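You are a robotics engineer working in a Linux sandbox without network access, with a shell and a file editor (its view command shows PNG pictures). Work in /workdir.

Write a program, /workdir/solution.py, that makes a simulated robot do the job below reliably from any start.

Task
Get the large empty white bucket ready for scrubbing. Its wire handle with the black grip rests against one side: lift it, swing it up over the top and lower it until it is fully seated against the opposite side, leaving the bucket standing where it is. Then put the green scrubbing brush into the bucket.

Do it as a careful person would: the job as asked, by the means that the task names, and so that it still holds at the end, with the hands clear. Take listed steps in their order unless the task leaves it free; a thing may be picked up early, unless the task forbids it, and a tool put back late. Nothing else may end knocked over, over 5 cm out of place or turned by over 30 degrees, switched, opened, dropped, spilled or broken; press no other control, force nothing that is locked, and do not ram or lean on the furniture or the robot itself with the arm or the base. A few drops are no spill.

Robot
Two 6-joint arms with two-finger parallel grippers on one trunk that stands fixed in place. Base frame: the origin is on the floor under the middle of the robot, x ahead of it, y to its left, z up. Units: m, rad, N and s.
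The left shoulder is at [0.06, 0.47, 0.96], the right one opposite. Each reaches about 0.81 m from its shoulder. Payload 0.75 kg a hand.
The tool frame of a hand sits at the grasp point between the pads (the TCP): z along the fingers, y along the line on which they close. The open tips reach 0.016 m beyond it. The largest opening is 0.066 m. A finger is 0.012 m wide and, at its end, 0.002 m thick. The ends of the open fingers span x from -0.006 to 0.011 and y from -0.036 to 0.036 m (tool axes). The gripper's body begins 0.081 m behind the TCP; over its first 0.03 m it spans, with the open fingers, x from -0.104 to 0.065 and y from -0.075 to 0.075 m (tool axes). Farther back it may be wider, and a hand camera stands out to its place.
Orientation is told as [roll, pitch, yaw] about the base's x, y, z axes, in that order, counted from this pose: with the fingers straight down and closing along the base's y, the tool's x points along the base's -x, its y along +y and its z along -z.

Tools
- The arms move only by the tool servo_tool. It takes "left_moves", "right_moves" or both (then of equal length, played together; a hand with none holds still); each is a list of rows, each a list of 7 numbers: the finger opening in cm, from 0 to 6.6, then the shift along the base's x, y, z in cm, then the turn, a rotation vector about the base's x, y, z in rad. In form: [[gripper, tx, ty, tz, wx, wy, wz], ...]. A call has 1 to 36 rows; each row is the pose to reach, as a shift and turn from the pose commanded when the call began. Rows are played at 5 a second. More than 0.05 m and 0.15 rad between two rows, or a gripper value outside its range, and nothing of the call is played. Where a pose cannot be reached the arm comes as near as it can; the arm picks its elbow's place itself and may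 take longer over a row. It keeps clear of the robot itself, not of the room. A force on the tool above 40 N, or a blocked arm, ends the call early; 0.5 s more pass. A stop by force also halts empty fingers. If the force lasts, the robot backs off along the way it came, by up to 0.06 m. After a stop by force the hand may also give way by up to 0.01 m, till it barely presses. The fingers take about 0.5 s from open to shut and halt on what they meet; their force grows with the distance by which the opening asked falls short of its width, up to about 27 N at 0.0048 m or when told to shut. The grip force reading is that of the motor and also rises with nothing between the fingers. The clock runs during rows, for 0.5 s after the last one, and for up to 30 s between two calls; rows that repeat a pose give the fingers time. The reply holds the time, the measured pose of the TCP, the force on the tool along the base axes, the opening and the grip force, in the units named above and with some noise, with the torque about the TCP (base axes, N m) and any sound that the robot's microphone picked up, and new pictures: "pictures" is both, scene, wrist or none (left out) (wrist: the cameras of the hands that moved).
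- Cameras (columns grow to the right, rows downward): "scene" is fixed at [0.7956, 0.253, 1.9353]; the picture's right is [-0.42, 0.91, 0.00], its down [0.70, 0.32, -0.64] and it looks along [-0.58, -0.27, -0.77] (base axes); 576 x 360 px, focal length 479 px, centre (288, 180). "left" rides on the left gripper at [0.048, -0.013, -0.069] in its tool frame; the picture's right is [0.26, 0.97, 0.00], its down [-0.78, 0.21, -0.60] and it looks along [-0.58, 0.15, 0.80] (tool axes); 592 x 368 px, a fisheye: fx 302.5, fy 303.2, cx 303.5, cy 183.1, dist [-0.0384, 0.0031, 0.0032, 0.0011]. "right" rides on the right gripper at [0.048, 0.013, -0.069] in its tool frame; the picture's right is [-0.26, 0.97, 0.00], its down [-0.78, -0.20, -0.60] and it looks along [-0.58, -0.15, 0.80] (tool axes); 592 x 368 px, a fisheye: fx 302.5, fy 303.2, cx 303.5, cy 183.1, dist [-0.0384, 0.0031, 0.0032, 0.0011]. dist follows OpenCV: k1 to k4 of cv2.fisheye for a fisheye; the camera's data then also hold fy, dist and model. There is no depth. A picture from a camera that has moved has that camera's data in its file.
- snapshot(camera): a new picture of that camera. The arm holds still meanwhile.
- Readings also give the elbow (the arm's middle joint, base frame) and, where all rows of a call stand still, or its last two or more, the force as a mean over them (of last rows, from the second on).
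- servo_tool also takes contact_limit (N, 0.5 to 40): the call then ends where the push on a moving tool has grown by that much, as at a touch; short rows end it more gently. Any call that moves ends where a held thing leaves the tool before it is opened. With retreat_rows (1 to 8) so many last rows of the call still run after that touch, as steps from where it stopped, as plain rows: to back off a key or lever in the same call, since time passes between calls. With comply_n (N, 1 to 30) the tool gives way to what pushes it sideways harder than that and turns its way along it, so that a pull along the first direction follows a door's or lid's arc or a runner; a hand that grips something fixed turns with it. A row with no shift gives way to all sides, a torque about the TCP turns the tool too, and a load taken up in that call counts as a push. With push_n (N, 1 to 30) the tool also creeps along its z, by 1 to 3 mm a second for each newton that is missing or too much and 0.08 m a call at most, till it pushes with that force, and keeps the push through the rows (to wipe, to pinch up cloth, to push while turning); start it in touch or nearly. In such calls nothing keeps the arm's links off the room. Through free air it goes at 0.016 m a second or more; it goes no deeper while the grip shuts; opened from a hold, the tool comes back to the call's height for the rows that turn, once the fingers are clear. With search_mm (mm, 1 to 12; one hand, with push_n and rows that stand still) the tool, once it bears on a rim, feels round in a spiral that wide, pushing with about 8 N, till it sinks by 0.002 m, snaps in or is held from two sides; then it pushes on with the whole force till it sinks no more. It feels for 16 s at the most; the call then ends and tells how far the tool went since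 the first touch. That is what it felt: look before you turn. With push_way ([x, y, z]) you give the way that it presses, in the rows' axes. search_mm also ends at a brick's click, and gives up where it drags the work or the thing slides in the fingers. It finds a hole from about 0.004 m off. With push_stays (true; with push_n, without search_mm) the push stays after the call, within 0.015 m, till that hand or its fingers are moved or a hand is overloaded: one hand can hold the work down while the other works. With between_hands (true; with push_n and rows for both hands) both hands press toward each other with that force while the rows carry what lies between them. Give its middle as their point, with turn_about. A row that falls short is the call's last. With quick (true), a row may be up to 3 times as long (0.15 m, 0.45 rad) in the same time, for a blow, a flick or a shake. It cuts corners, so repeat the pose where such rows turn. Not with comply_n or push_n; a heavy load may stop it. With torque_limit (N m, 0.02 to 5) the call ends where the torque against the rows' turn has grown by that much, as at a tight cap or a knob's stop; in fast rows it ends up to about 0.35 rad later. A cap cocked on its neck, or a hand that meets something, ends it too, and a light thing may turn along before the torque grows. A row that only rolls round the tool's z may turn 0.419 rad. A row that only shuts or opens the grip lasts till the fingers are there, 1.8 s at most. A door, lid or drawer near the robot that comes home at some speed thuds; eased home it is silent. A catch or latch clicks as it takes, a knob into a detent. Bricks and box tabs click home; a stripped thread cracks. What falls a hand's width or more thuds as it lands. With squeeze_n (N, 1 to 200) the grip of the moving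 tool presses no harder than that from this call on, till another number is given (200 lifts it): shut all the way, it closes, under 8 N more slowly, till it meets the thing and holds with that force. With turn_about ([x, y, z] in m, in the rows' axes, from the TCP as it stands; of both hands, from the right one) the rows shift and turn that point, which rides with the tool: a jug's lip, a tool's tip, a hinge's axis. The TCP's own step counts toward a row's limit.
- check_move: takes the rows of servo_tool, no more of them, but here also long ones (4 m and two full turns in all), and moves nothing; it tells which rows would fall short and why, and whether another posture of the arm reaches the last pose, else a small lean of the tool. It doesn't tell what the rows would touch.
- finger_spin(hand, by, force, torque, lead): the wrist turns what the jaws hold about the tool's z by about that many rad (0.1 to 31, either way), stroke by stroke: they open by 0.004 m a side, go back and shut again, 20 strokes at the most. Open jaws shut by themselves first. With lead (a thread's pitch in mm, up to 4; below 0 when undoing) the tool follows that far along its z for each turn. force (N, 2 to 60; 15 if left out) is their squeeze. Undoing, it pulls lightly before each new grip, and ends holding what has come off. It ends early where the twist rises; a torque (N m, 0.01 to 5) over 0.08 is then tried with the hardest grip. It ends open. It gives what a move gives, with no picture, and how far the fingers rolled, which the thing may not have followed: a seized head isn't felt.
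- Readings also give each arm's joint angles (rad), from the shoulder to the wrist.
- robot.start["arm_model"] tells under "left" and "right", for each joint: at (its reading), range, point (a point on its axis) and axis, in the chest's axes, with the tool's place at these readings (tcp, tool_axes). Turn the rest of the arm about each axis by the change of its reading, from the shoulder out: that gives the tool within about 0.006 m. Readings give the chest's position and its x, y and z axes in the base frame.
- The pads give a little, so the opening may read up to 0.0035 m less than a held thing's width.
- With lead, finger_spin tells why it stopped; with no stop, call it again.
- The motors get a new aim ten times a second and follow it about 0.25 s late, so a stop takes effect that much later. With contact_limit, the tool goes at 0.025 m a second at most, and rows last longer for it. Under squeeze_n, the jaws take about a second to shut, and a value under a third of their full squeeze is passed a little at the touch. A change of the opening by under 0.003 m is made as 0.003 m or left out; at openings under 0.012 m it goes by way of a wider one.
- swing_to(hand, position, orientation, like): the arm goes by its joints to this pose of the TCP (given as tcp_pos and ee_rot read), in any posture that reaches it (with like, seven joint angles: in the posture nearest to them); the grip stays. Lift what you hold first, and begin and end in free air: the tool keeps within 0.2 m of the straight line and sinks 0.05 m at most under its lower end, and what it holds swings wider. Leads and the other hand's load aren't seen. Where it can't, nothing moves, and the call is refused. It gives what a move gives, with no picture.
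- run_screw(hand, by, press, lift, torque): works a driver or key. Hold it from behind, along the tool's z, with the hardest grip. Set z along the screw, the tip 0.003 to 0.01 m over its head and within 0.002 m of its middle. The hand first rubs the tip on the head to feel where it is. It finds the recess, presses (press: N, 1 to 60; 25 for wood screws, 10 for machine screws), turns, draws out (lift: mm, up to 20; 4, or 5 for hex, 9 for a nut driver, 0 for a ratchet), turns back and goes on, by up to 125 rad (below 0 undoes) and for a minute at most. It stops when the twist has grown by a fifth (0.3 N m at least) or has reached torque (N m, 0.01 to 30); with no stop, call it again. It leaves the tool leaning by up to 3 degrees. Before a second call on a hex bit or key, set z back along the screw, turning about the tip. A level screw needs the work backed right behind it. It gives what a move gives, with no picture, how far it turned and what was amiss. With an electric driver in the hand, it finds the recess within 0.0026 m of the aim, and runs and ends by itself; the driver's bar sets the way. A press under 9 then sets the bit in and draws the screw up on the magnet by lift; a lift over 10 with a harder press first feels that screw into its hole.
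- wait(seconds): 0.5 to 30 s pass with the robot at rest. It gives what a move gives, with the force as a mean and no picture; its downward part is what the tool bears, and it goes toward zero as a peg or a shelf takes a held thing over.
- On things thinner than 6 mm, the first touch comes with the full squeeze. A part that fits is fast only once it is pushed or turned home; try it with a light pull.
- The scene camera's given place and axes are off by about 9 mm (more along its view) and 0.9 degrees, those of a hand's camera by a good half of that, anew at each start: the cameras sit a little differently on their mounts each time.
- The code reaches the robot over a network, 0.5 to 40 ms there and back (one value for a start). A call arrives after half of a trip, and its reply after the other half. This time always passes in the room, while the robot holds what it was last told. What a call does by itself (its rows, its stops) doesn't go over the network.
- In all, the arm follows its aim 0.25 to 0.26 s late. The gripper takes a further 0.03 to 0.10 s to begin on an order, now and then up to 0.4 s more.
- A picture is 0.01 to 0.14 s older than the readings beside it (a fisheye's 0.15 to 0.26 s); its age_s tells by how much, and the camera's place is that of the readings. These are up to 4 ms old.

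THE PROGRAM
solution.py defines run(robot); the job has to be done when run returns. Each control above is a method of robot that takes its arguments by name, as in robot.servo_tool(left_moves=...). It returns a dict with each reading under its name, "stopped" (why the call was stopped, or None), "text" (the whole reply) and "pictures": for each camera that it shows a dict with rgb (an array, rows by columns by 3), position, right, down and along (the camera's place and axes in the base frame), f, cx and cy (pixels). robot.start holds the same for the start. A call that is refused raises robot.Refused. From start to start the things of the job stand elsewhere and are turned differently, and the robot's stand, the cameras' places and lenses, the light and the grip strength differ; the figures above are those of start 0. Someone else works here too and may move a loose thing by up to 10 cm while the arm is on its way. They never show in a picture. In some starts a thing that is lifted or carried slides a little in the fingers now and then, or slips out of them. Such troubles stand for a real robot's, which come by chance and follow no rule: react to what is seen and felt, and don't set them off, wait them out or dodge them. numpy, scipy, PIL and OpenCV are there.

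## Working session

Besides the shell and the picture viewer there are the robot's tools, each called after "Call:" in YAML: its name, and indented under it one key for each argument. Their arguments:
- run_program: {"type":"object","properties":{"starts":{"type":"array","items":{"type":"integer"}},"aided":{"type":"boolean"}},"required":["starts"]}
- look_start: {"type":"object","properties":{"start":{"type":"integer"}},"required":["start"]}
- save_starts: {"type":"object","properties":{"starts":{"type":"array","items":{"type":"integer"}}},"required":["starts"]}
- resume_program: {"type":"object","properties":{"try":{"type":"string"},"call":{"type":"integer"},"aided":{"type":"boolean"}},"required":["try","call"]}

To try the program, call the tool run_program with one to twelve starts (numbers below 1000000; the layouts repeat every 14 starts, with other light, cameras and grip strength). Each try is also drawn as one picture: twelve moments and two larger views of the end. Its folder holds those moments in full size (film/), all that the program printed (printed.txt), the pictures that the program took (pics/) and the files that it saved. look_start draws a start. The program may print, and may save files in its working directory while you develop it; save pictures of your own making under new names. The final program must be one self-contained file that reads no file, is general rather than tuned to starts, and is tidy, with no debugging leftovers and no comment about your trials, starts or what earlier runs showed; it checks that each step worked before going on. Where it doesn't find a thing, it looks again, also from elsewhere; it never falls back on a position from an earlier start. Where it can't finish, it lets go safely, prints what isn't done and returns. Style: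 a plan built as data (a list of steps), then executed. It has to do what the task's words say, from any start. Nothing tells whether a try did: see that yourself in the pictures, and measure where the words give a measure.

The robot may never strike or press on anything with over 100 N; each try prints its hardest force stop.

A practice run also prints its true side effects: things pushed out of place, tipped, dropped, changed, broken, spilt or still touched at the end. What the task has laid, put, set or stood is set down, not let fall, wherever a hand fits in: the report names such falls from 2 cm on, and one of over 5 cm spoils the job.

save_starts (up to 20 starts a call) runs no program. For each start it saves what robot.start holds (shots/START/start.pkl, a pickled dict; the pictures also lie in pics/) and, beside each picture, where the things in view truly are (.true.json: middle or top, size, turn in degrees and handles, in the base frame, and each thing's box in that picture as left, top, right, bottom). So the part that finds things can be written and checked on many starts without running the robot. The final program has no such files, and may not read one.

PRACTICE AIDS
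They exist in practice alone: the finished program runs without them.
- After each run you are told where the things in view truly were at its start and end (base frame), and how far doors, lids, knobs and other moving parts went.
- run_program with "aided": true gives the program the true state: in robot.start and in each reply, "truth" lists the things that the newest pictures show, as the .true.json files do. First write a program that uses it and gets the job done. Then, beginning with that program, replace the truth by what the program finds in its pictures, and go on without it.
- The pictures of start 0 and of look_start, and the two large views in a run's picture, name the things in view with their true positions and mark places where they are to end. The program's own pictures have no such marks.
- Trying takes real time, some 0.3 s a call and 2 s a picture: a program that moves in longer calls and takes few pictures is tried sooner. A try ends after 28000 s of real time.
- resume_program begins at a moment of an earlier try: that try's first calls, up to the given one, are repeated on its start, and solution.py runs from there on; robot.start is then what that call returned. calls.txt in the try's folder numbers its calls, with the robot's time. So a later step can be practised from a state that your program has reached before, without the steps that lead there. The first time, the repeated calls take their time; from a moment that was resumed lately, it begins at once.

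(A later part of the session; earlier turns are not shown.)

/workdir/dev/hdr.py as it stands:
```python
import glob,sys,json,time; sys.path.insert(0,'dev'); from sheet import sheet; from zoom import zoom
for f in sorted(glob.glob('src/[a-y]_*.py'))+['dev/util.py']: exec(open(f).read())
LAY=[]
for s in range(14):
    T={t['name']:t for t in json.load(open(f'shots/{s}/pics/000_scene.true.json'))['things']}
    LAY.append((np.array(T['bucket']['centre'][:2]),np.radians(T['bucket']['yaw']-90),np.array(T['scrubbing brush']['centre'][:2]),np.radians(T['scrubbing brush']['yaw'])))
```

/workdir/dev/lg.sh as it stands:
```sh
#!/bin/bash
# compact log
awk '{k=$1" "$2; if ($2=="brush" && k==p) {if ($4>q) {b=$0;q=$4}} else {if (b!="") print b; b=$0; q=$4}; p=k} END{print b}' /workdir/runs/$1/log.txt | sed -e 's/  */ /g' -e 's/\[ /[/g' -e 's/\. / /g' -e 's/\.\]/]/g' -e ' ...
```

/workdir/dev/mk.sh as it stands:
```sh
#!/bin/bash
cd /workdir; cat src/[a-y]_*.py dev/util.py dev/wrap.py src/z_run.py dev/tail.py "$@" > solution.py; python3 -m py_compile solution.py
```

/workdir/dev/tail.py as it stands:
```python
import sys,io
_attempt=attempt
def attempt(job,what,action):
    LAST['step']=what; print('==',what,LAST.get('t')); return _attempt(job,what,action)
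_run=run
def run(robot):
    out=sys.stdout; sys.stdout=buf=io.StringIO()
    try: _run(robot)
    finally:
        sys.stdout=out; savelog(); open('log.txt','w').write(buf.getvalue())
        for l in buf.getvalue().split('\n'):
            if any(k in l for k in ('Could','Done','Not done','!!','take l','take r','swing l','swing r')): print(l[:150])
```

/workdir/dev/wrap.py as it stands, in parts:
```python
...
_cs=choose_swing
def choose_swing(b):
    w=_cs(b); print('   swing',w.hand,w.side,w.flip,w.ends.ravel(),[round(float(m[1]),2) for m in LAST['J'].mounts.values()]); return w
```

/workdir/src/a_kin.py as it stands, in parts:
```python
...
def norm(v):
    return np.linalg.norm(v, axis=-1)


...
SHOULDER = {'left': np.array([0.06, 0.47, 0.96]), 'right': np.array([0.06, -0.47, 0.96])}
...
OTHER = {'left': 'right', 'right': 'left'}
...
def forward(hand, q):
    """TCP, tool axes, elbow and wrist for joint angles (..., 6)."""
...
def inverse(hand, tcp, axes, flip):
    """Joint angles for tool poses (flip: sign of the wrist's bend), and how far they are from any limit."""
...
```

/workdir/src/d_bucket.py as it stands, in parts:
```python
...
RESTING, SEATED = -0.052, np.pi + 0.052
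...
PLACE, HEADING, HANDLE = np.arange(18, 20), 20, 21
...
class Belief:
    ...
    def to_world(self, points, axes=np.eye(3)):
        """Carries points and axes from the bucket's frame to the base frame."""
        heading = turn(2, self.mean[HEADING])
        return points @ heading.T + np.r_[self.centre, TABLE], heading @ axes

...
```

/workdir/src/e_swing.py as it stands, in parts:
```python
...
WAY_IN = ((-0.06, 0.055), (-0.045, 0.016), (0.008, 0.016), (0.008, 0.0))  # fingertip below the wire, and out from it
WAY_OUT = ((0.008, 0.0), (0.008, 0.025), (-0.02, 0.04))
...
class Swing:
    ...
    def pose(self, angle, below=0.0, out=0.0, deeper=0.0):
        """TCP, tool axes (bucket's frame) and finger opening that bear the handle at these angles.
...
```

```bash
cd /workdir && sed -i 's/^def choose_swing(b):/def choose_swing(b,h):/; s/w=_cs(b);/w=_cs(b,h);/' dev/wrap.py dev/tail.py && cat > dev/sw14.py <<'E'
exec(open('dev/hdr.py').read())
for s,(c,h,_,_) in enumerate(LAY):
    out=[]
    for dc,dh in ((0,0),((.015,.01),.05),((-.015,-.01),-.05)):
        B=Belief(); B.mean[PLACE]=c+dc; B.mean[HEADING]=h+dh; t0=time.time()
        try: w=choose_swing(B,OTHER); 
        except Trouble: out.append('none'); continue
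        a=np.pad(np.linspace(RESTING,SEATED,60),(4,3),'edge'); b,o=np.vstack([WAY_IN,np.zeros((60,2)),WAY_OUT]).T
        q,room=inverse(w.hand,*B.to_world(*w.pose(a,b,o)[:2]),w.flip)
        out.append('%s%+d%+d %s %.2f %.0f'%(w.hand[0],w.side,w.flip,w.ends.ravel(),room.min(),1000*(.60585-norm(forward(w.hand,q)[3]-SHOULDER[w.hand]).max())))
    print(s,c,'%.0f'%(np.degrees(h)%360),' | '.join(out),'%.1fs'%(time.time()-t0))
E
python3 dev/sw14.py
```

```text
0 [ 0.458 -0.17 ] 178 r+1+1 [ 0.5 -0.3  0.9  0.8] 0.33 74 | r+1+1 [ 0.5 -0.3  0.9  0.8] 0.30 46 | r+1+1 [ 0.5 -0.3  0.7  0.8] 0.36 43 0.9s
1 [ 0.437 -0.142] 182 l-1+1 [0.7 0.  0.9 0.8] 0.43 30 | l-1+1 [0.7 0.  0.9 0.8] 0.39 38 | r+1+1 [ 0.5 -0.3  0.7  0.8] 0.36 43 0.9s
2 [0.372 0.032] 164 r+1+1 [0.7 0.  0.7 0.3] 0.58 45 | r+1+1 [0.7  0.   0.7  0.55] 0.67 62 | r+1+1 [0.7 0.  0.7 0.3] 0.71 77 0.9s
3 [ 0.444 -0.087] 127 r+1+1 [0.7 0.  0.5 0. ] 0.36 40 | r+1+1 [0.7 0.  0.7 0. ] 0.43 66 | r+1+1 [0.7 0.  0.5 0. ] 0.29 48 1.0s
4 [ 0.482 -0.099] 115 r+1+1 [0.7 0.3 0.5 0. ] 0.54 46 | r+1+1 [0.7 0.3 0.5 0. ] 0.43 30 | r+1+1 [0.7 0.3 0.5 0. ] 0.48 52 0.9s
5 [ 0.437 -0.084] 151 r+1+1 [0.5 0.  0.7 0. ] 0.29 26 | r+1+1 [0.5 0.  0.7 0.3] 0.57 52 | r+1+1 [0.5 0.  0.7 0. ] 0.34 56 0.9s
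6 [ 0.438 -0.015] 193 l-1+1 [0.5 0.  0.7 0.8] 0.62 75 | l-1+1 [0.5  0.   0.7  0.55] 0.44 31 | l-1+1 [0.5 0.  0.7 0.8] 0.65 69 0.9s
7 [ 0.445 -0.079] 120 r+1+1 [0.7 0.3 0.5 0. ] 0.53 55 | r+1+1 [0.7 0.  0.7 0. ] 0.34 32 | r+1+1 [0.7 0.3 0.5 0. ] 0.47 62 1.0s
8 [ 0.442 -0.084] 126 r+1+1 [0.7 0.  0.5 0. ] 0.34 38 | r+1+1 [0.7 0.  0.5 0. ] 0.39 27 | r+1+1 [0.7 0.  0.5 0. ] 0.27 45 0.9s
9 [ 0.49  -0.046] 111 r+1+1 [0.7  0.55 0.5  0.  ] 0.41 28 | r+1+1 [0.7  0.55 0.7  0.  ] 0.59 47 | r+1+1 [0.7  0.55 0.5  0.  ] 0.44 30 1.0s
10 [ 0.405 -0.015] 207 l-1+1 [0.7 0.  0.7 0.3] 0.69 83 | l-1+1 [0.7 0.  0.7 0.3] 0.67 83 | l-1+1 [0.7 0.  0.7 0.3] 0.71 79 1.0s
11 [ 0.381 -0.079] 192 l-1+1 [0.7  0.   0.7  0.55] 0.60 48 | l-1+1 [0.7  0.   0.7  0.55] 0.67 56 | l-1+1 [0.7  0.   0.7  0.55] 0.53 40 0.9s
12 [ 0.479 -0.095] 143 r+1+1 [0.5 0.  0.7 0. ] 0.38 34 | r+1+1 [0.5 0.  0.7 0.3] 0.57 59 | r+1+1 [0.5 0.  0.7 0. ] 0.42 51 1.0s
13 [0.46 0.01] 243 l-1+1 [0.7  0.55 0.7  0.  ] 0.58 45 | l-1+1 [0.7  0.55 0.7  0.  ] 0.49 36 | l-1+1 [0.7  0.55 0.5  0.  ] 0.38 25 0.9s
```

```bash
cd /workdir && dev/mk.sh
```

```text
(no output)
```

Call:
run_program:
  starts: [13,9,2,11,3,7]
  aided: true

```text
start 13: the program ran to its end; ended at 173 s after 102 calls; force stops 0; side effects: none; picture: runs/026_start13/film.png
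truly, at the start (base frame, m): bucket handle middle [0.399, -0.108, 1.098], turned to 93.0 degrees (shut 93.0, open -93.0); scrubbing brush middle [0.41, 0.336, 0.902], turned 101.0 degrees; bucket middle [0.46, 0.01, 0.992], turned -27.0 degrees; wooden spoon middle [0.545, 0.589, 0.868], turned 88.0 degrees; bench burner knob middle [0.632, 0.428, 0.923], turned to 0.0 degrees (shut 0.0, open 160.0)
truly, at the end (base frame, m): bucket handle middle [0.519, 0.128, 1.098], turned to -93.0 degrees (shut 93.0, open -93.0); scrubbing brush middle [0.445, 0.019, 0.906], turned 129.0 degrees; bucket middle [0.458, 0.01, 0.992], turned -27.0 degrees; wooden spoon middle [0.545, 0.589, 0.868], turned 88.0 degrees; bench burner knob middle [0.632, 0.428, 0.923], turned to 0.0 degrees (shut 0.0, open 160.0); bench burner spark button middle [0.634, 0.32, 0.923], slid to -0.0 (shut 0.0, open 0.006)
truly, parts that move: bucket handle turns from 93 (shut) to -93 (open) degrees: 93 at the start, -93 to 93 on the way, -93 at the end; bench burner knob turns from 0 (shut) to 160 (open) degrees: 0 at the start, 0 to 0 on the way, 0 at the end; bench burner spark button slides from 0 (shut) to 6 (open) mm: -0 at the start, -0 to -0 on the way, -0 at the end
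   swing left -1 1 [0.7  0.55 0.7  0.  ] [0.88, 0.75]
   swing left -1 1 [0.7  0.55 0.7  0.  ] [0.88, 0.75]
   take l end-1 t0 cam-in
Done: the handle is seated on the other side and the brush is in the bucket.

start 9: the program ran to its end; ended at 176 s after 107 calls; force stops 0; side effects: none; picture: runs/026_start9/film.png
truly, at the start (base frame, m): bucket handle middle [0.442, 0.078, 1.098], turned to 93.0 degrees (shut 93.0, open -93.0); scrubbing brush middle [0.494, 0.234, 0.902], turned -69.0 degrees; bucket middle [0.49, -0.046, 0.992], turned -159.0 degrees; wooden spoon middle [0.55, 0.58, 0.868], turned 88.0 degrees
truly, at the end (base frame, m): bucket handle middle [0.531, -0.17, 1.098], turned to -93.0 degrees (shut 93.0, open -93.0); scrubbing brush middle [0.493, -0.064, 0.906], turned 129.0 degrees; bucket middle [0.487, -0.045, 0.992], turned -161.0 degrees; wooden spoon middle [0.55, 0.58, 0.868], turned 88.0 degrees
truly, parts that move: bucket handle turns from 93 (shut) to -93 (open) degrees: 93 at the start, -93 to 93 on the way, -93 at the end; bench burner spark button slides from 0 (shut) to 6 (open) mm: -0 at the start, -0 to -0 on the way, -0 at the end; bench burner knob turns from 0 (shut) to 160 (open) degrees: 0 at the start, 0 to 0 on the way, 0 at the end
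   swing right 1 1 [0.7 0.8 0.5 0. ] [0.92, 0.86]
   swing right 1 1 [0.7 0.8 0.5 0. ] [0.92, 0.86]
   take l end-1 t15 cam-in
Done: the handle is seated on the other side and the brush is in the bucket.

start 2: the program ran to its end; ended at 226 s after 132 calls; force stops 0; side effects: none; picture: runs/026_start2/film.png
truly, at the start (base frame, m): bucket handle middle [0.245, 0.069, 1.098], turned to 93.0 degrees (shut 93.0, open -93.0); scrubbing brush middle [0.336, 0.31, 0.902], turned 152.0 degrees; bucket middle [0.372, 0.032, 0.992], turned -106.0 degrees; wooden spoon middle [0.472, 0.53, 0.868], turned 88.0 degrees; bench burner knob middle [0.632, 0.328, 0.923], turned to 0.0 degrees (shut 0.0, open 160.0)
truly, at the end (base frame, m): bucket handle middle [0.499, -0.006, 1.098], turned to -93.0 degrees (shut 93.0, open -93.0); scrubbing brush middle [0.362, 0.037, 0.906], turned 126.0 degrees; bucket middle [0.371, 0.03, 0.992], turned -105.0 degrees; wooden spoon middle [0.472, 0.53, 0.868], turned 88.0 degrees; bench burner knob middle [0.632, 0.328, 0.923], turned to 0.0 degrees (shut 0.0, open 160.0)
truly, parts that move: bucket handle turns from 93 (shut) to -93 (open) degrees: 93 at the start, -93 to 93 on the way, -93 at the end; bench burner knob turns from 0 (shut) to 160 (open) degrees: 0 at the start, 0 to 0 on the way, 0 at the end; bench burner spark button slides from 0 (shut) to 6 (open) mm: -0 at the start, -0 to -0 on the way, -0 at the end
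   swing right 1 1 [0.7 0.  0.7 0.3] [0.92, 0.79]
   swing right 1 1 [0.7 0.  0.7 0.3] [0.92, 0.79]
Could not lift the handle: the handle did not come up.
   swing right 1 1 [0.7 0.  0.7 0.3] [0.92, 0.86]
   swing right 1 1 [0.7 0.  0.7 0.3] [0.92, 0.86]
   take l end+1 t15 cam-out
Done: the handle is seated on the other side and the brush is in the bucket.

start 11: the program ran to its end; ended at 218 s after 133 calls; force stops 0; side effects: none; picture: runs/026_start11/film.png
truly, at the start (base frame, m): bucket handle middle [0.251, -0.107, 1.098], turned to 93.0 degrees (shut 93.0, open -93.0); scrubbing brush middle [0.473, 0.309, 0.902], turned -29.0 degrees; bucket middle [0.381, -0.079, 0.992], turned -78.0 degrees; wooden spoon middle [0.505, 0.58, 0.868], turned 88.0 degrees; bench burner knob middle [0.632, 0.378, 0.923], turned to 0.0 degrees (shut 0.0, open 160.0)
truly, at the end (base frame, m): bucket handle middle [0.51, -0.05, 1.098], turned to -93.0 degrees (shut 93.0, open -93.0); scrubbing brush middle [0.378, -0.076, 0.906], turned -126.0 degrees; bucket middle [0.38, -0.076, 0.992], turned -79.0 degrees; wooden spoon middle [0.505, 0.58, 0.868], turned 88.0 degrees; bench burner knob middle [0.632, 0.378, 0.923], turned to 0.0 degrees (shut 0.0, open 160.0)
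truly, parts that move: bucket handle turns from 93 (shut) to -93 (open) degrees: 93 at the start, -93 to 93 on the way, -93 at the end; bench burner knob turns from 0 (shut) to 160 (open) degrees: 0 at the start, 0 to 0 on the way, 0 at the end; bench burner spark button slides from 0 (shut) to 6 (open) mm: -0 at the start, -0 to -0 on the way, -0 at the end
   swing left -1 1 [0.7  0.   0.7  0.55] [0.84, 0.78]
   swing left -1 1 [0.7  0.   0.7  0.55] [0.84, 0.78]
   take l end-1 t58 cam-in
   take r end+1 t15 cam-out
Done: the handle is seated on the other side and the brush is in the bucket.

start 3: the program ran to its end; ended at 206 s after 131 calls; force stops 0; side effects: none; picture: runs/026_start3/film.png
truly, at the start (base frame, m): bucket handle middle [0.364, 0.019, 1.098], turned to 93.0 degrees (shut 93.0, open -93.0); scrubbing brush middle [0.387, 0.36, 0.902], turned -54.0 degrees; bucket middle [0.444, -0.087, 0.992], turned -143.0 degrees; wooden spoon middle [0.56, 0.58, 0.868], turned 88.0 degrees
truly, at the end (base frame, m): bucket handle middle [0.521, -0.194, 1.098], turned to -93.0 degrees (shut 93.0, open -93.0); scrubbing brush middle [0.45, -0.079, 0.906], turned -133.0 degrees; bucket middle [0.441, -0.088, 0.992], turned -143.0 degrees; wooden spoon middle [0.56, 0.58, 0.868], turned 88.0 degrees
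truly, parts that move: bucket handle turns from 93 (shut) to -93 (open) degrees: 93 at the start, -93 to 93 on the way, -93 at the end; bench burner knob turns from 0 (shut) to 160 (open) degrees: 0 at the start, 0 to 0 on the way, 0 at the end; bench burner spark button slides from 0 (shut) to 6 (open) mm: -0 at the start, -0 to -0 on the way, -0 at the end
   swing right 1 1 [0.7 0.  0.5 0. ] [0.92, 0.9]
   swing right 1 1 [0.7 0.  0.5 0. ] [0.92, 0.9]
   take l end-1 t45 cam-in
   take r end+1 t30 cam-out
Done: the handle is seated on the other side and the brush is in the bucket.

start 7: the program ran to its end; ended at 238 s after 146 calls; force stops 0; side effects: none; picture: runs/026_start7/film.png
truly, at the start (base frame, m): bucket handle middle [0.379, 0.036, 1.098], turned to 93.0 degrees (shut 93.0, open -93.0); scrubbing brush middle [0.368, 0.398, 0.902], turned -157.0 degrees; bucket middle [0.445, -0.079, 0.992], turned -150.0 degrees; wooden spoon middle [0.516, 0.58, 0.868], turned 88.0 degrees; bench burner knob middle [0.632, 0.378, 0.923], turned to 0.0 degrees (shut 0.0, open 160.0)
truly, at the end (base frame, m): bucket handle middle [0.511, -0.195, 1.098], turned to -93.0 degrees (shut 93.0, open -93.0); scrubbing brush middle [0.448, -0.076, 0.906], turned 46.0 degrees; bucket middle [0.444, -0.08, 0.992], turned -150.0 degrees; wooden spoon middle [0.516, 0.58, 0.868], turned 88.0 degrees; bench burner knob middle [0.632, 0.378, 0.923], turned to 0.0 degrees (shut 0.0, open 160.0); bench burner spark button middle [0.634, 0.27, 0.923], slid to -0.0 (shut 0.0, open 0.006)
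truly, parts that move: bucket handle turns from 93 (shut) to -93 (open) degrees: 93 at the start, -93 to 93 on the way, -93 at the end; bench burner knob turns from 0 (shut) to 160 (open) degrees: 0 at the start, 0 to 0 on the way, 0 at the end; bench burner spark button slides from 0 (shut) to 6 (open) mm: -0 at the start, -0 to -0 on the way, -0 at the end
   swing right 1 1 [0.7 0.3 0.5 0. ] [0.92, 0.76]
   swing right 1 1 [0.7 0.3 0.5 0. ] [0.92, 0.76]
   take l end+1 t58 cam-in
   take r end-1 t15 cam-out
Done: the handle is seated on the other side and the brush is in the bucket.
```

```bash
cd /workdir && dev/lg.sh 026_start2; echo; dev/lg.sh 026_start7
```

```text
== get the arms ready None
== find the bucket 1.6
 orient q 0.63 lead 34
 1 found q 0.63 l [1 -27 -21 -29 49 -26] > r 295.8 z 460.1 psi -0.05 [0.355 0.036] 162 | psi -0.05 [0.372, 0.032] 164 t0
== reach under the handle 7.9
 swing right 1 1 [0.7 0 0.7 0.3] [0.92, 0.79]
 2 look q 0.63 r [10 -0 -20 -16 -24 -14] r 305.2 z 454.7 > r 325.4 z 466.9 psi -0.05 [0.373 0.037] 166 | psi -0.05 [0.372, 0.032] 164 t0
 swing right 1 1 [0.7 0 0.7 0.3] [0.92, 0.79]
 3 look q 0.63 r [17 3 -17 -26 -54 5] r 207.5 z 293.4 > r 207.6 z 291.2 psi -0.05 [0.372 0.035] 166 | psi -0.05 [0.372, 0.032] 164 t0
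 4 look q 0.58 r [15 1 -5 -38 -61 15] r 165.1 z 281.2 > r 163.6 z 280.4 psi -0.05 [0.371 0.035] 165 | psi -0.05 [0.372, 0.032] 164 t0
== lift the handle 36.8
 5 look q 0.78 r [23 0 -6 -21 -43 6] r 135.5 z 286.2 > r 137.4 z 285.0 psi -0.04 [0.37 0.033] 165 | psi -0.05 [0.372, 0.032] 164 t0
Could not lift the handle: the handle did not come up.
== back off 44.3
== find the bucket 47.9
 recover q 0.60 lead 34 psi -0.05
 7 found q 0.60 l [6 -1 -39 2 43 -44] > r 287.5 z 450.3 psi -0.05 [0.37 0.038] 164 | psi -0.05 [0.372, 0.032] 164 t0
== reach under the handle 59.5
 swing right 1 1 [0.7 0 0.7 0.3] [0.92, 0.86]
 8 look q 0.64 r [24 7 -24 -38 -21 7] r 307.3 z 455.4 > r 309.6 z 456.4 psi -0.05 [0.371 0.036] 165 | psi -0.05 [0.372, 0.032] 164 t0
 swing right 1 1 [0.7 0 0.7 0.3] [0.92, 0.86]
 9 look q 0.62 r [19 3 -18 -23 -52 2] r 206.3 z 294.7 > r 203.8 z 289.7 psi -0.05 [0.371 0.035] 165 | psi -0.05 [0.372, 0.032] 164 t0
10 look q 0.55 r [22 -1 -11 -26 -51 2] r 164.4 z 282.9 > r 165.7 z 282.5 psi -0.05 [0.371 0.036] 165 | psi -0.05 [0.372, 0.032] 164 t0
== lift the handle 86.9
11 look q 0.69 r [25 2 -12 -17 -37 -5] r 135.7 z 287.3 > r 135.8 z 285.2 psi 0.42 [0.371 0.035] 165 | psi 0.42 [0.372, 0.032] 164 t0
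== swing the handle over the top 94.2
12 look q 0.64 r [24 9 -27 -13 -10 1] r 134.0 z 328.5 > r 133.4 z 327.6 psi 0.99 [0.37 0.035] 164 | psi 0.98 [0.372, 0.032] 164 t0
13 look q 0.67 r [24 7 -17 -34 -18 25] r 136.2 z 343.1 > r 132.7 z 337.9 psi 1.94 [0.369 0.033] 164 | psi 1.94 [0.371, 0.03] 165 t0
14 look q 0.60 r [23 6 -12 -28 -24 15] r 136.5 z 313.9 > r 136.4 z 313.6 psi 2.37 [0.371 0.033] 165 | psi 2.36 [0.371, 0.03] 165 t0
15 look q 0.62 r [23 11 -14 -28 -26 12] r 136.5 z 288.3 > r 136.3 z 287.0 psi 2.68 [0.372 0.035] 166 | psi 2.68 [0.371, 0.03] 165 t0
== lower the handle till it is seated 114.0
16 look q 0.63 r [23 10 -14 -27 -29 9] r 143.5 z 272.5 > r 143.7 z 272.9 psi 2.87 [0.372 0.034] 166 | psi 2.87 [0.371, 0.03] 165 t0
17 look q 0.59 r [24 9 -12 -30 -30 12] r 144.5 z 256.8 > r 144.7 z 255.7 psi 3.03 [0.372 0.034] 166 | psi 3.03 [0.371, 0.03] 165 t0
18 look q 0.65 r [25 10 -12 -32 -33 14] r 186.3 z 254.4 > r 185.8 z 252.8 psi 3.19 [0.372 0.034] 166 | psi 3.19 [0.371, 0.03] 165 t0
== see the handle seated 130.4
19 look q 0.62 r [21 7 -9 -34 -42 12] r 307.1 z 454.6 > r 310.1 z 456.5 psi 3.19 [0.373 0.036] 165 | psi 3.19 [0.371, 0.03] 165 t0
20 look q 0.58 l [13 13 -33 10 32 -55] r 292.5 z 447.4 > r 288.5 z 443.8 psi 3.19 [0.373 0.034] 165 | psi 3.19 [0.371, 0.03] 165 t0
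== find the brush 142.9
22 locate ('q 0.74', ([0.339, 0.313, 0.904]), ([0., 1., 153])) | brush [0.336, 0.31, 0.902] yaw 152 tilt 0 low 0.860
== pick up the brush 150.5
 take l end+1 t15 cam-out
23 brush q 0.70 l d [-8 24 1] [-0 -1 0] at [0.341 0.312 0.906] [0 -0 153] gap 0.0660 | brush [0.336, 0.31, 0.902] yaw 152 tilt 0 low 0.860
24 brush q 0.63 l d [-0 -1 0] [0 0 0] at [0.341 0.313 0.906] [0 0 154] gap 0.0660 | brush [0.336, 0.31, 0.902] yaw 152 tilt 0 low 0.860
25 brush q 0.63 l d [-2 -1 0] [1 -0 0] at [0.343 0.312 0.906] [1 -0 154] gap 0.0560 | brush [0.336, 0.31, 0.902] yaw 152 tilt 0 low 0.860
26 held q 0.63 l d [-1 -0 -2] [1 -2 -1] at [0.345 0.313 0.956] [2 -2 153] gap 0.0227 | brush [0.338, 0.311, 0.952] yaw 151 tilt 1 low 0.909
== get the brush into the better hand 183.2
== bring the brush over the bucket 183.2
27 held q 0.56 l d [1 0 1] [-0 1 0] at [0.344 0.074 1.226] [1 13 125] gap 0.0227 | brush [0.338, 0.068, 1.224] yaw 123 tilt 14 low 1.163
28 look q 0.90 l [4 11 -30 23 33 -55] r 148.7 z 374.8 > r 149.9 z 374.9 psi 3.19 [0.375 0.033] 165 | psi 3.19 [0.371, 0.03] 165 t0
== set the brush down in the bucket 190.2
29 look q 0.78 l [7 16 -30 20 27 -51] r 51.5 z 268.2 > r 50.0 z 264.4 psi 3.19 [0.376 0.032] 165 | psi 3.19 [0.371, 0.03] 165 t0
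30 held q 0.60 l d [-0 -0 -0] [0 -1 0] at [0.358 0.056 1.11 ] [1 -4 125] gap 0.0227 | brush [0.353, 0.052, 1.109] yaw 124 tilt 3 low 1.063
31 held q 0.63 l d [0 -0 0] [-0 2 0] at [0.372 0.038 0.917] [1 -8 125] gap 0.0227 | brush [0.365, 0.036, 0.917] yaw 124 tilt 9 low 0.863
== see the brush in the bucket 216.3
== take the hands clear 222.4
Done: the handle is seated on the other side and the brush is in the bucket.

== get the arms ready None
== find the bucket 1.6
 orient q 0.64 lead 9
 orient q 0.55 lead 36
 2 found q 0.55 l [-3 -17 -9 1 39 20] > r 318.1 z 449.4 psi -0.06 [0.448 -0.065] 121 | psi -0.05 [0.445, -0.079] 120 t0
== reach under the handle 19.0
 swing right 1 1 [0.7 0.3 0.5 0 ] [0.92, 0.76]
 3 look q 0.69 r [-7 -0 -11 5 36 39] r 290.3 z 447.2 > r 283.6 z 452.0 psi -0.06 [0.439 -0.072] 120 | psi -0.05 [0.445, -0.079] 120 t0
 swing right 1 1 [0.7 0.3 0.5 0 ] [0.92, 0.76]
 4 look q 0.60 r [10 9 -9 -23 26 44] r 205.8 z 294.7 > r 214.8 z 295.0 psi -0.05 [0.439 -0.073] 119 | psi -0.05 [0.445, -0.079] 120 t0
 5 look q 0.69 r [4 12 -7 -25 22 59] r 166.2 z 281.0 > r 163.0 z 279.0 psi -0.05 [0.439 -0.073] 120 | psi -0.05 [0.445, -0.079] 120 t0
== lift the handle 48.0
 6 look q 0.56 r [6 18 -17 -25 31 44] r 135.7 z 285.6 > r 135.8 z 285.8 psi 0.42 [0.438 -0.075] 120 | psi 0.42 [0.445, -0.079] 120 t0
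== swing the handle over the top 55.9
 7 look q 0.66 r [8 17 -28 -15 50 44] r 133.6 z 333.2 > r 135.2 z 334.6 psi 0.99 [0.436 -0.078] 120 | psi 0.99 [0.445, -0.079] 120 t0
 8 look q 0.61 r [9 6 -9 -18 38 47] r 136.1 z 354.1 > r 136.9 z 352.9 psi 1.90 [0.438 -0.078] 121 | psi 1.90 [0.445, -0.08] 120 t0
 9 look q 0.64 r [9 6 -8 -20 33 46] r 134.8 z 326.4 > r 134.1 z 325.9 psi 2.35 [0.438 -0.078] 121 | psi 2.35 [0.445, -0.08] 120 t0
10 look q 0.62 r [10 4 -9 -20 38 56] r 137.5 z 288.9 > r 137.4 z 290.2 psi 2.72 [0.437 -0.078] 120 | psi 2.72 [0.445, -0.08] 120 t0
== lower the handle till it is seated 76.0
11 look q 0.64 r [9 2 -11 -18 38 60] r 143.5 z 272.3 > r 144.0 z 274.4 psi 2.89 [0.437 -0.078] 121 | psi 2.90 [0.444, -0.08] 120 t0
12 look q 0.61 r [8 6 -11 -19 36 57] r 145.3 z 258.1 > r 145.8 z 256.4 psi 3.03 [0.437 -0.077] 121 | psi 3.04 [0.445, -0.08] 120 t0
13 look q 0.60 r [7 10 -14 -14 42 52] r 185.7 z 252.8 > r 186.4 z 255.0 psi 3.19 [0.437 -0.077] 121 | psi 3.19 [0.444, -0.08] 120 t0
== see the handle seated 92.3
14 look q 0.62 r [8 11 -26 -15 51 55] r 291.7 z 446.1 > r 293.7 z 448.1 psi 3.19 [0.437 -0.077] 121 | psi 3.19 [0.444, -0.08] 120 t0
15 look q 0.59 l [-5 -18 -14 -11 28 13] r 293.0 z 441.8 > r 295.7 z 446.5 psi 3.19 [0.435 -0.078] 121 | psi 3.19 [0.444, -0.08] 120 t0
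== find the brush 104.6
17 locate ('q 0.71', ([0.363, 0.403, 0.905]), ([-2., 1., -156])) | brush [0.368, 0.398, 0.902] yaw -157 tilt 0 low 0.860
== pick up the brush 112.1
 take l end+1 t58 cam-in
18 brush q 0.64 l d [-4 -6 4] [5 1 -1] at [0.377 0.386 0.915] [3 2 -157] gap 0.0660 | brush [0.368, 0.398, 0.902] yaw -157 tilt 0 low 0.860
19 brush q 0.69 l d [-0 -0 -0] [0 -0 0] at [0.377 0.386 0.914] [4 2 -157] gap 0.0660 | brush [0.368, 0.398, 0.902] yaw -157 tilt 0 low 0.860
20 brush q 0.67 l d [1 -1 1] [-1 0 0] at [0.375 0.387 0.915] [3 2 -157] gap 0.0660 | brush [0.368, 0.398, 0.902] yaw -157 tilt 0 low 0.860
21 brush q 0.70 l d [-0 -1 1] [-1 0 0] at [0.375 0.389 0.916] [2 2 -157] gap 0.0559 | brush [0.368, 0.398, 0.902] yaw -157 tilt 0 low 0.860
22 held q 0.65 l d [0 1 -2] [-1 0 -0] at [0.376 0.388 0.965] [2 3 -156] gap 0.0252 | brush [0.371, 0.395, 0.95] yaw -157 tilt 0 low 0.908
== get the brush into the better hand 148.0
23 held q 0.68 l d [2 -0 -0] [0 1 -0] at [0.368 0.219 0.978] [-45 -23 89] gap 0.0252 | brush [0.373, 0.227, 0.971] yaw 92 tilt 50 low 0.890
24 brush q 0.66 r d [-14 9 -19] [1 -3 0] at [0.368 0.226 0.981] [-46 -25 93] gap 0.0658 | brush [0.374, 0.224, 0.978] yaw 93 tilt 51 low 0.898
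 take r end-1 t15 cam-out
25 brush q 0.65 r d [0 -1 -0] [-1 0 -0] at [0.367 0.219 0.982] [-47 -25 92] gap 0.0658 | brush [0.371, 0.216, 0.978] yaw 92 tilt 51 low 0.898
26 brush q 0.64 r d [-0 -1 1] [1 1 0] at [0.367 0.218 0.983] [-46 -24 92] gap 0.0658 | brush [0.372, 0.216, 0.979] yaw 92 tilt 51 low 0.899
27 brush q 0.52 r d [-0 -1 2] [-1 -0 -0] at [0.366 0.217 0.985] [-47 -24 92] gap 0.0557 | brush [0.372, 0.215, 0.98] yaw 92 tilt 51 low 0.900
28 held q 0.60 r d [-2 -1 -5] [1 2 0] at [0.368 0.215 0.987] [-45 -23 90] gap 0.0235 | brush [0.373, 0.214, 0.983] yaw 92 tilt 51 low 0.904
== bring the brush over the bucket 194.6
29 held q 0.69 r d [-0 1 2] [-1 -0 0] at [0.401 -0.109 1.225] [0 -11 47] gap 0.0235 | brush [0.411, -0.109, 1.223] yaw 47 tilt 12 low 1.165
30 look q 0.69 r [21 12 -26 -28 52 48] r 152.9 z 372.7 > r 152.0 z 372.6 psi 3.20 [0.435 -0.078] 121 | psi 3.19 [0.444, -0.08] 120 t0
== set the brush down in the bucket 203.1
31 look q 0.74 r [7 10 -21 -10 48 36] r 67.3 z 276.1 > r 68.7 z 275.8 psi 3.19 [0.436 -0.076] 121 | psi 3.19 [0.444, -0.08] 120 t0
32 held q 0.69 r d [-0 -0 -0] [-0 -1 0] at [0.418 -0.101 1.118] [1 5 47] gap 0.0235 | brush [0.426, -0.102, 1.118] yaw 46 tilt 4 low 1.070
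33 held q 0.60 r d [1 -0 0] [0 -1 -0] at [0.442 -0.072 0.918] [1 10 46] gap 0.0235 | brush [0.449, -0.075, 0.918] yaw 45 tilt 10 low 0.863
== see the brush in the bucket 228.4
== take the hands clear 234.4
Done: the handle is seated on the other side and the brush is in the bucket.
```

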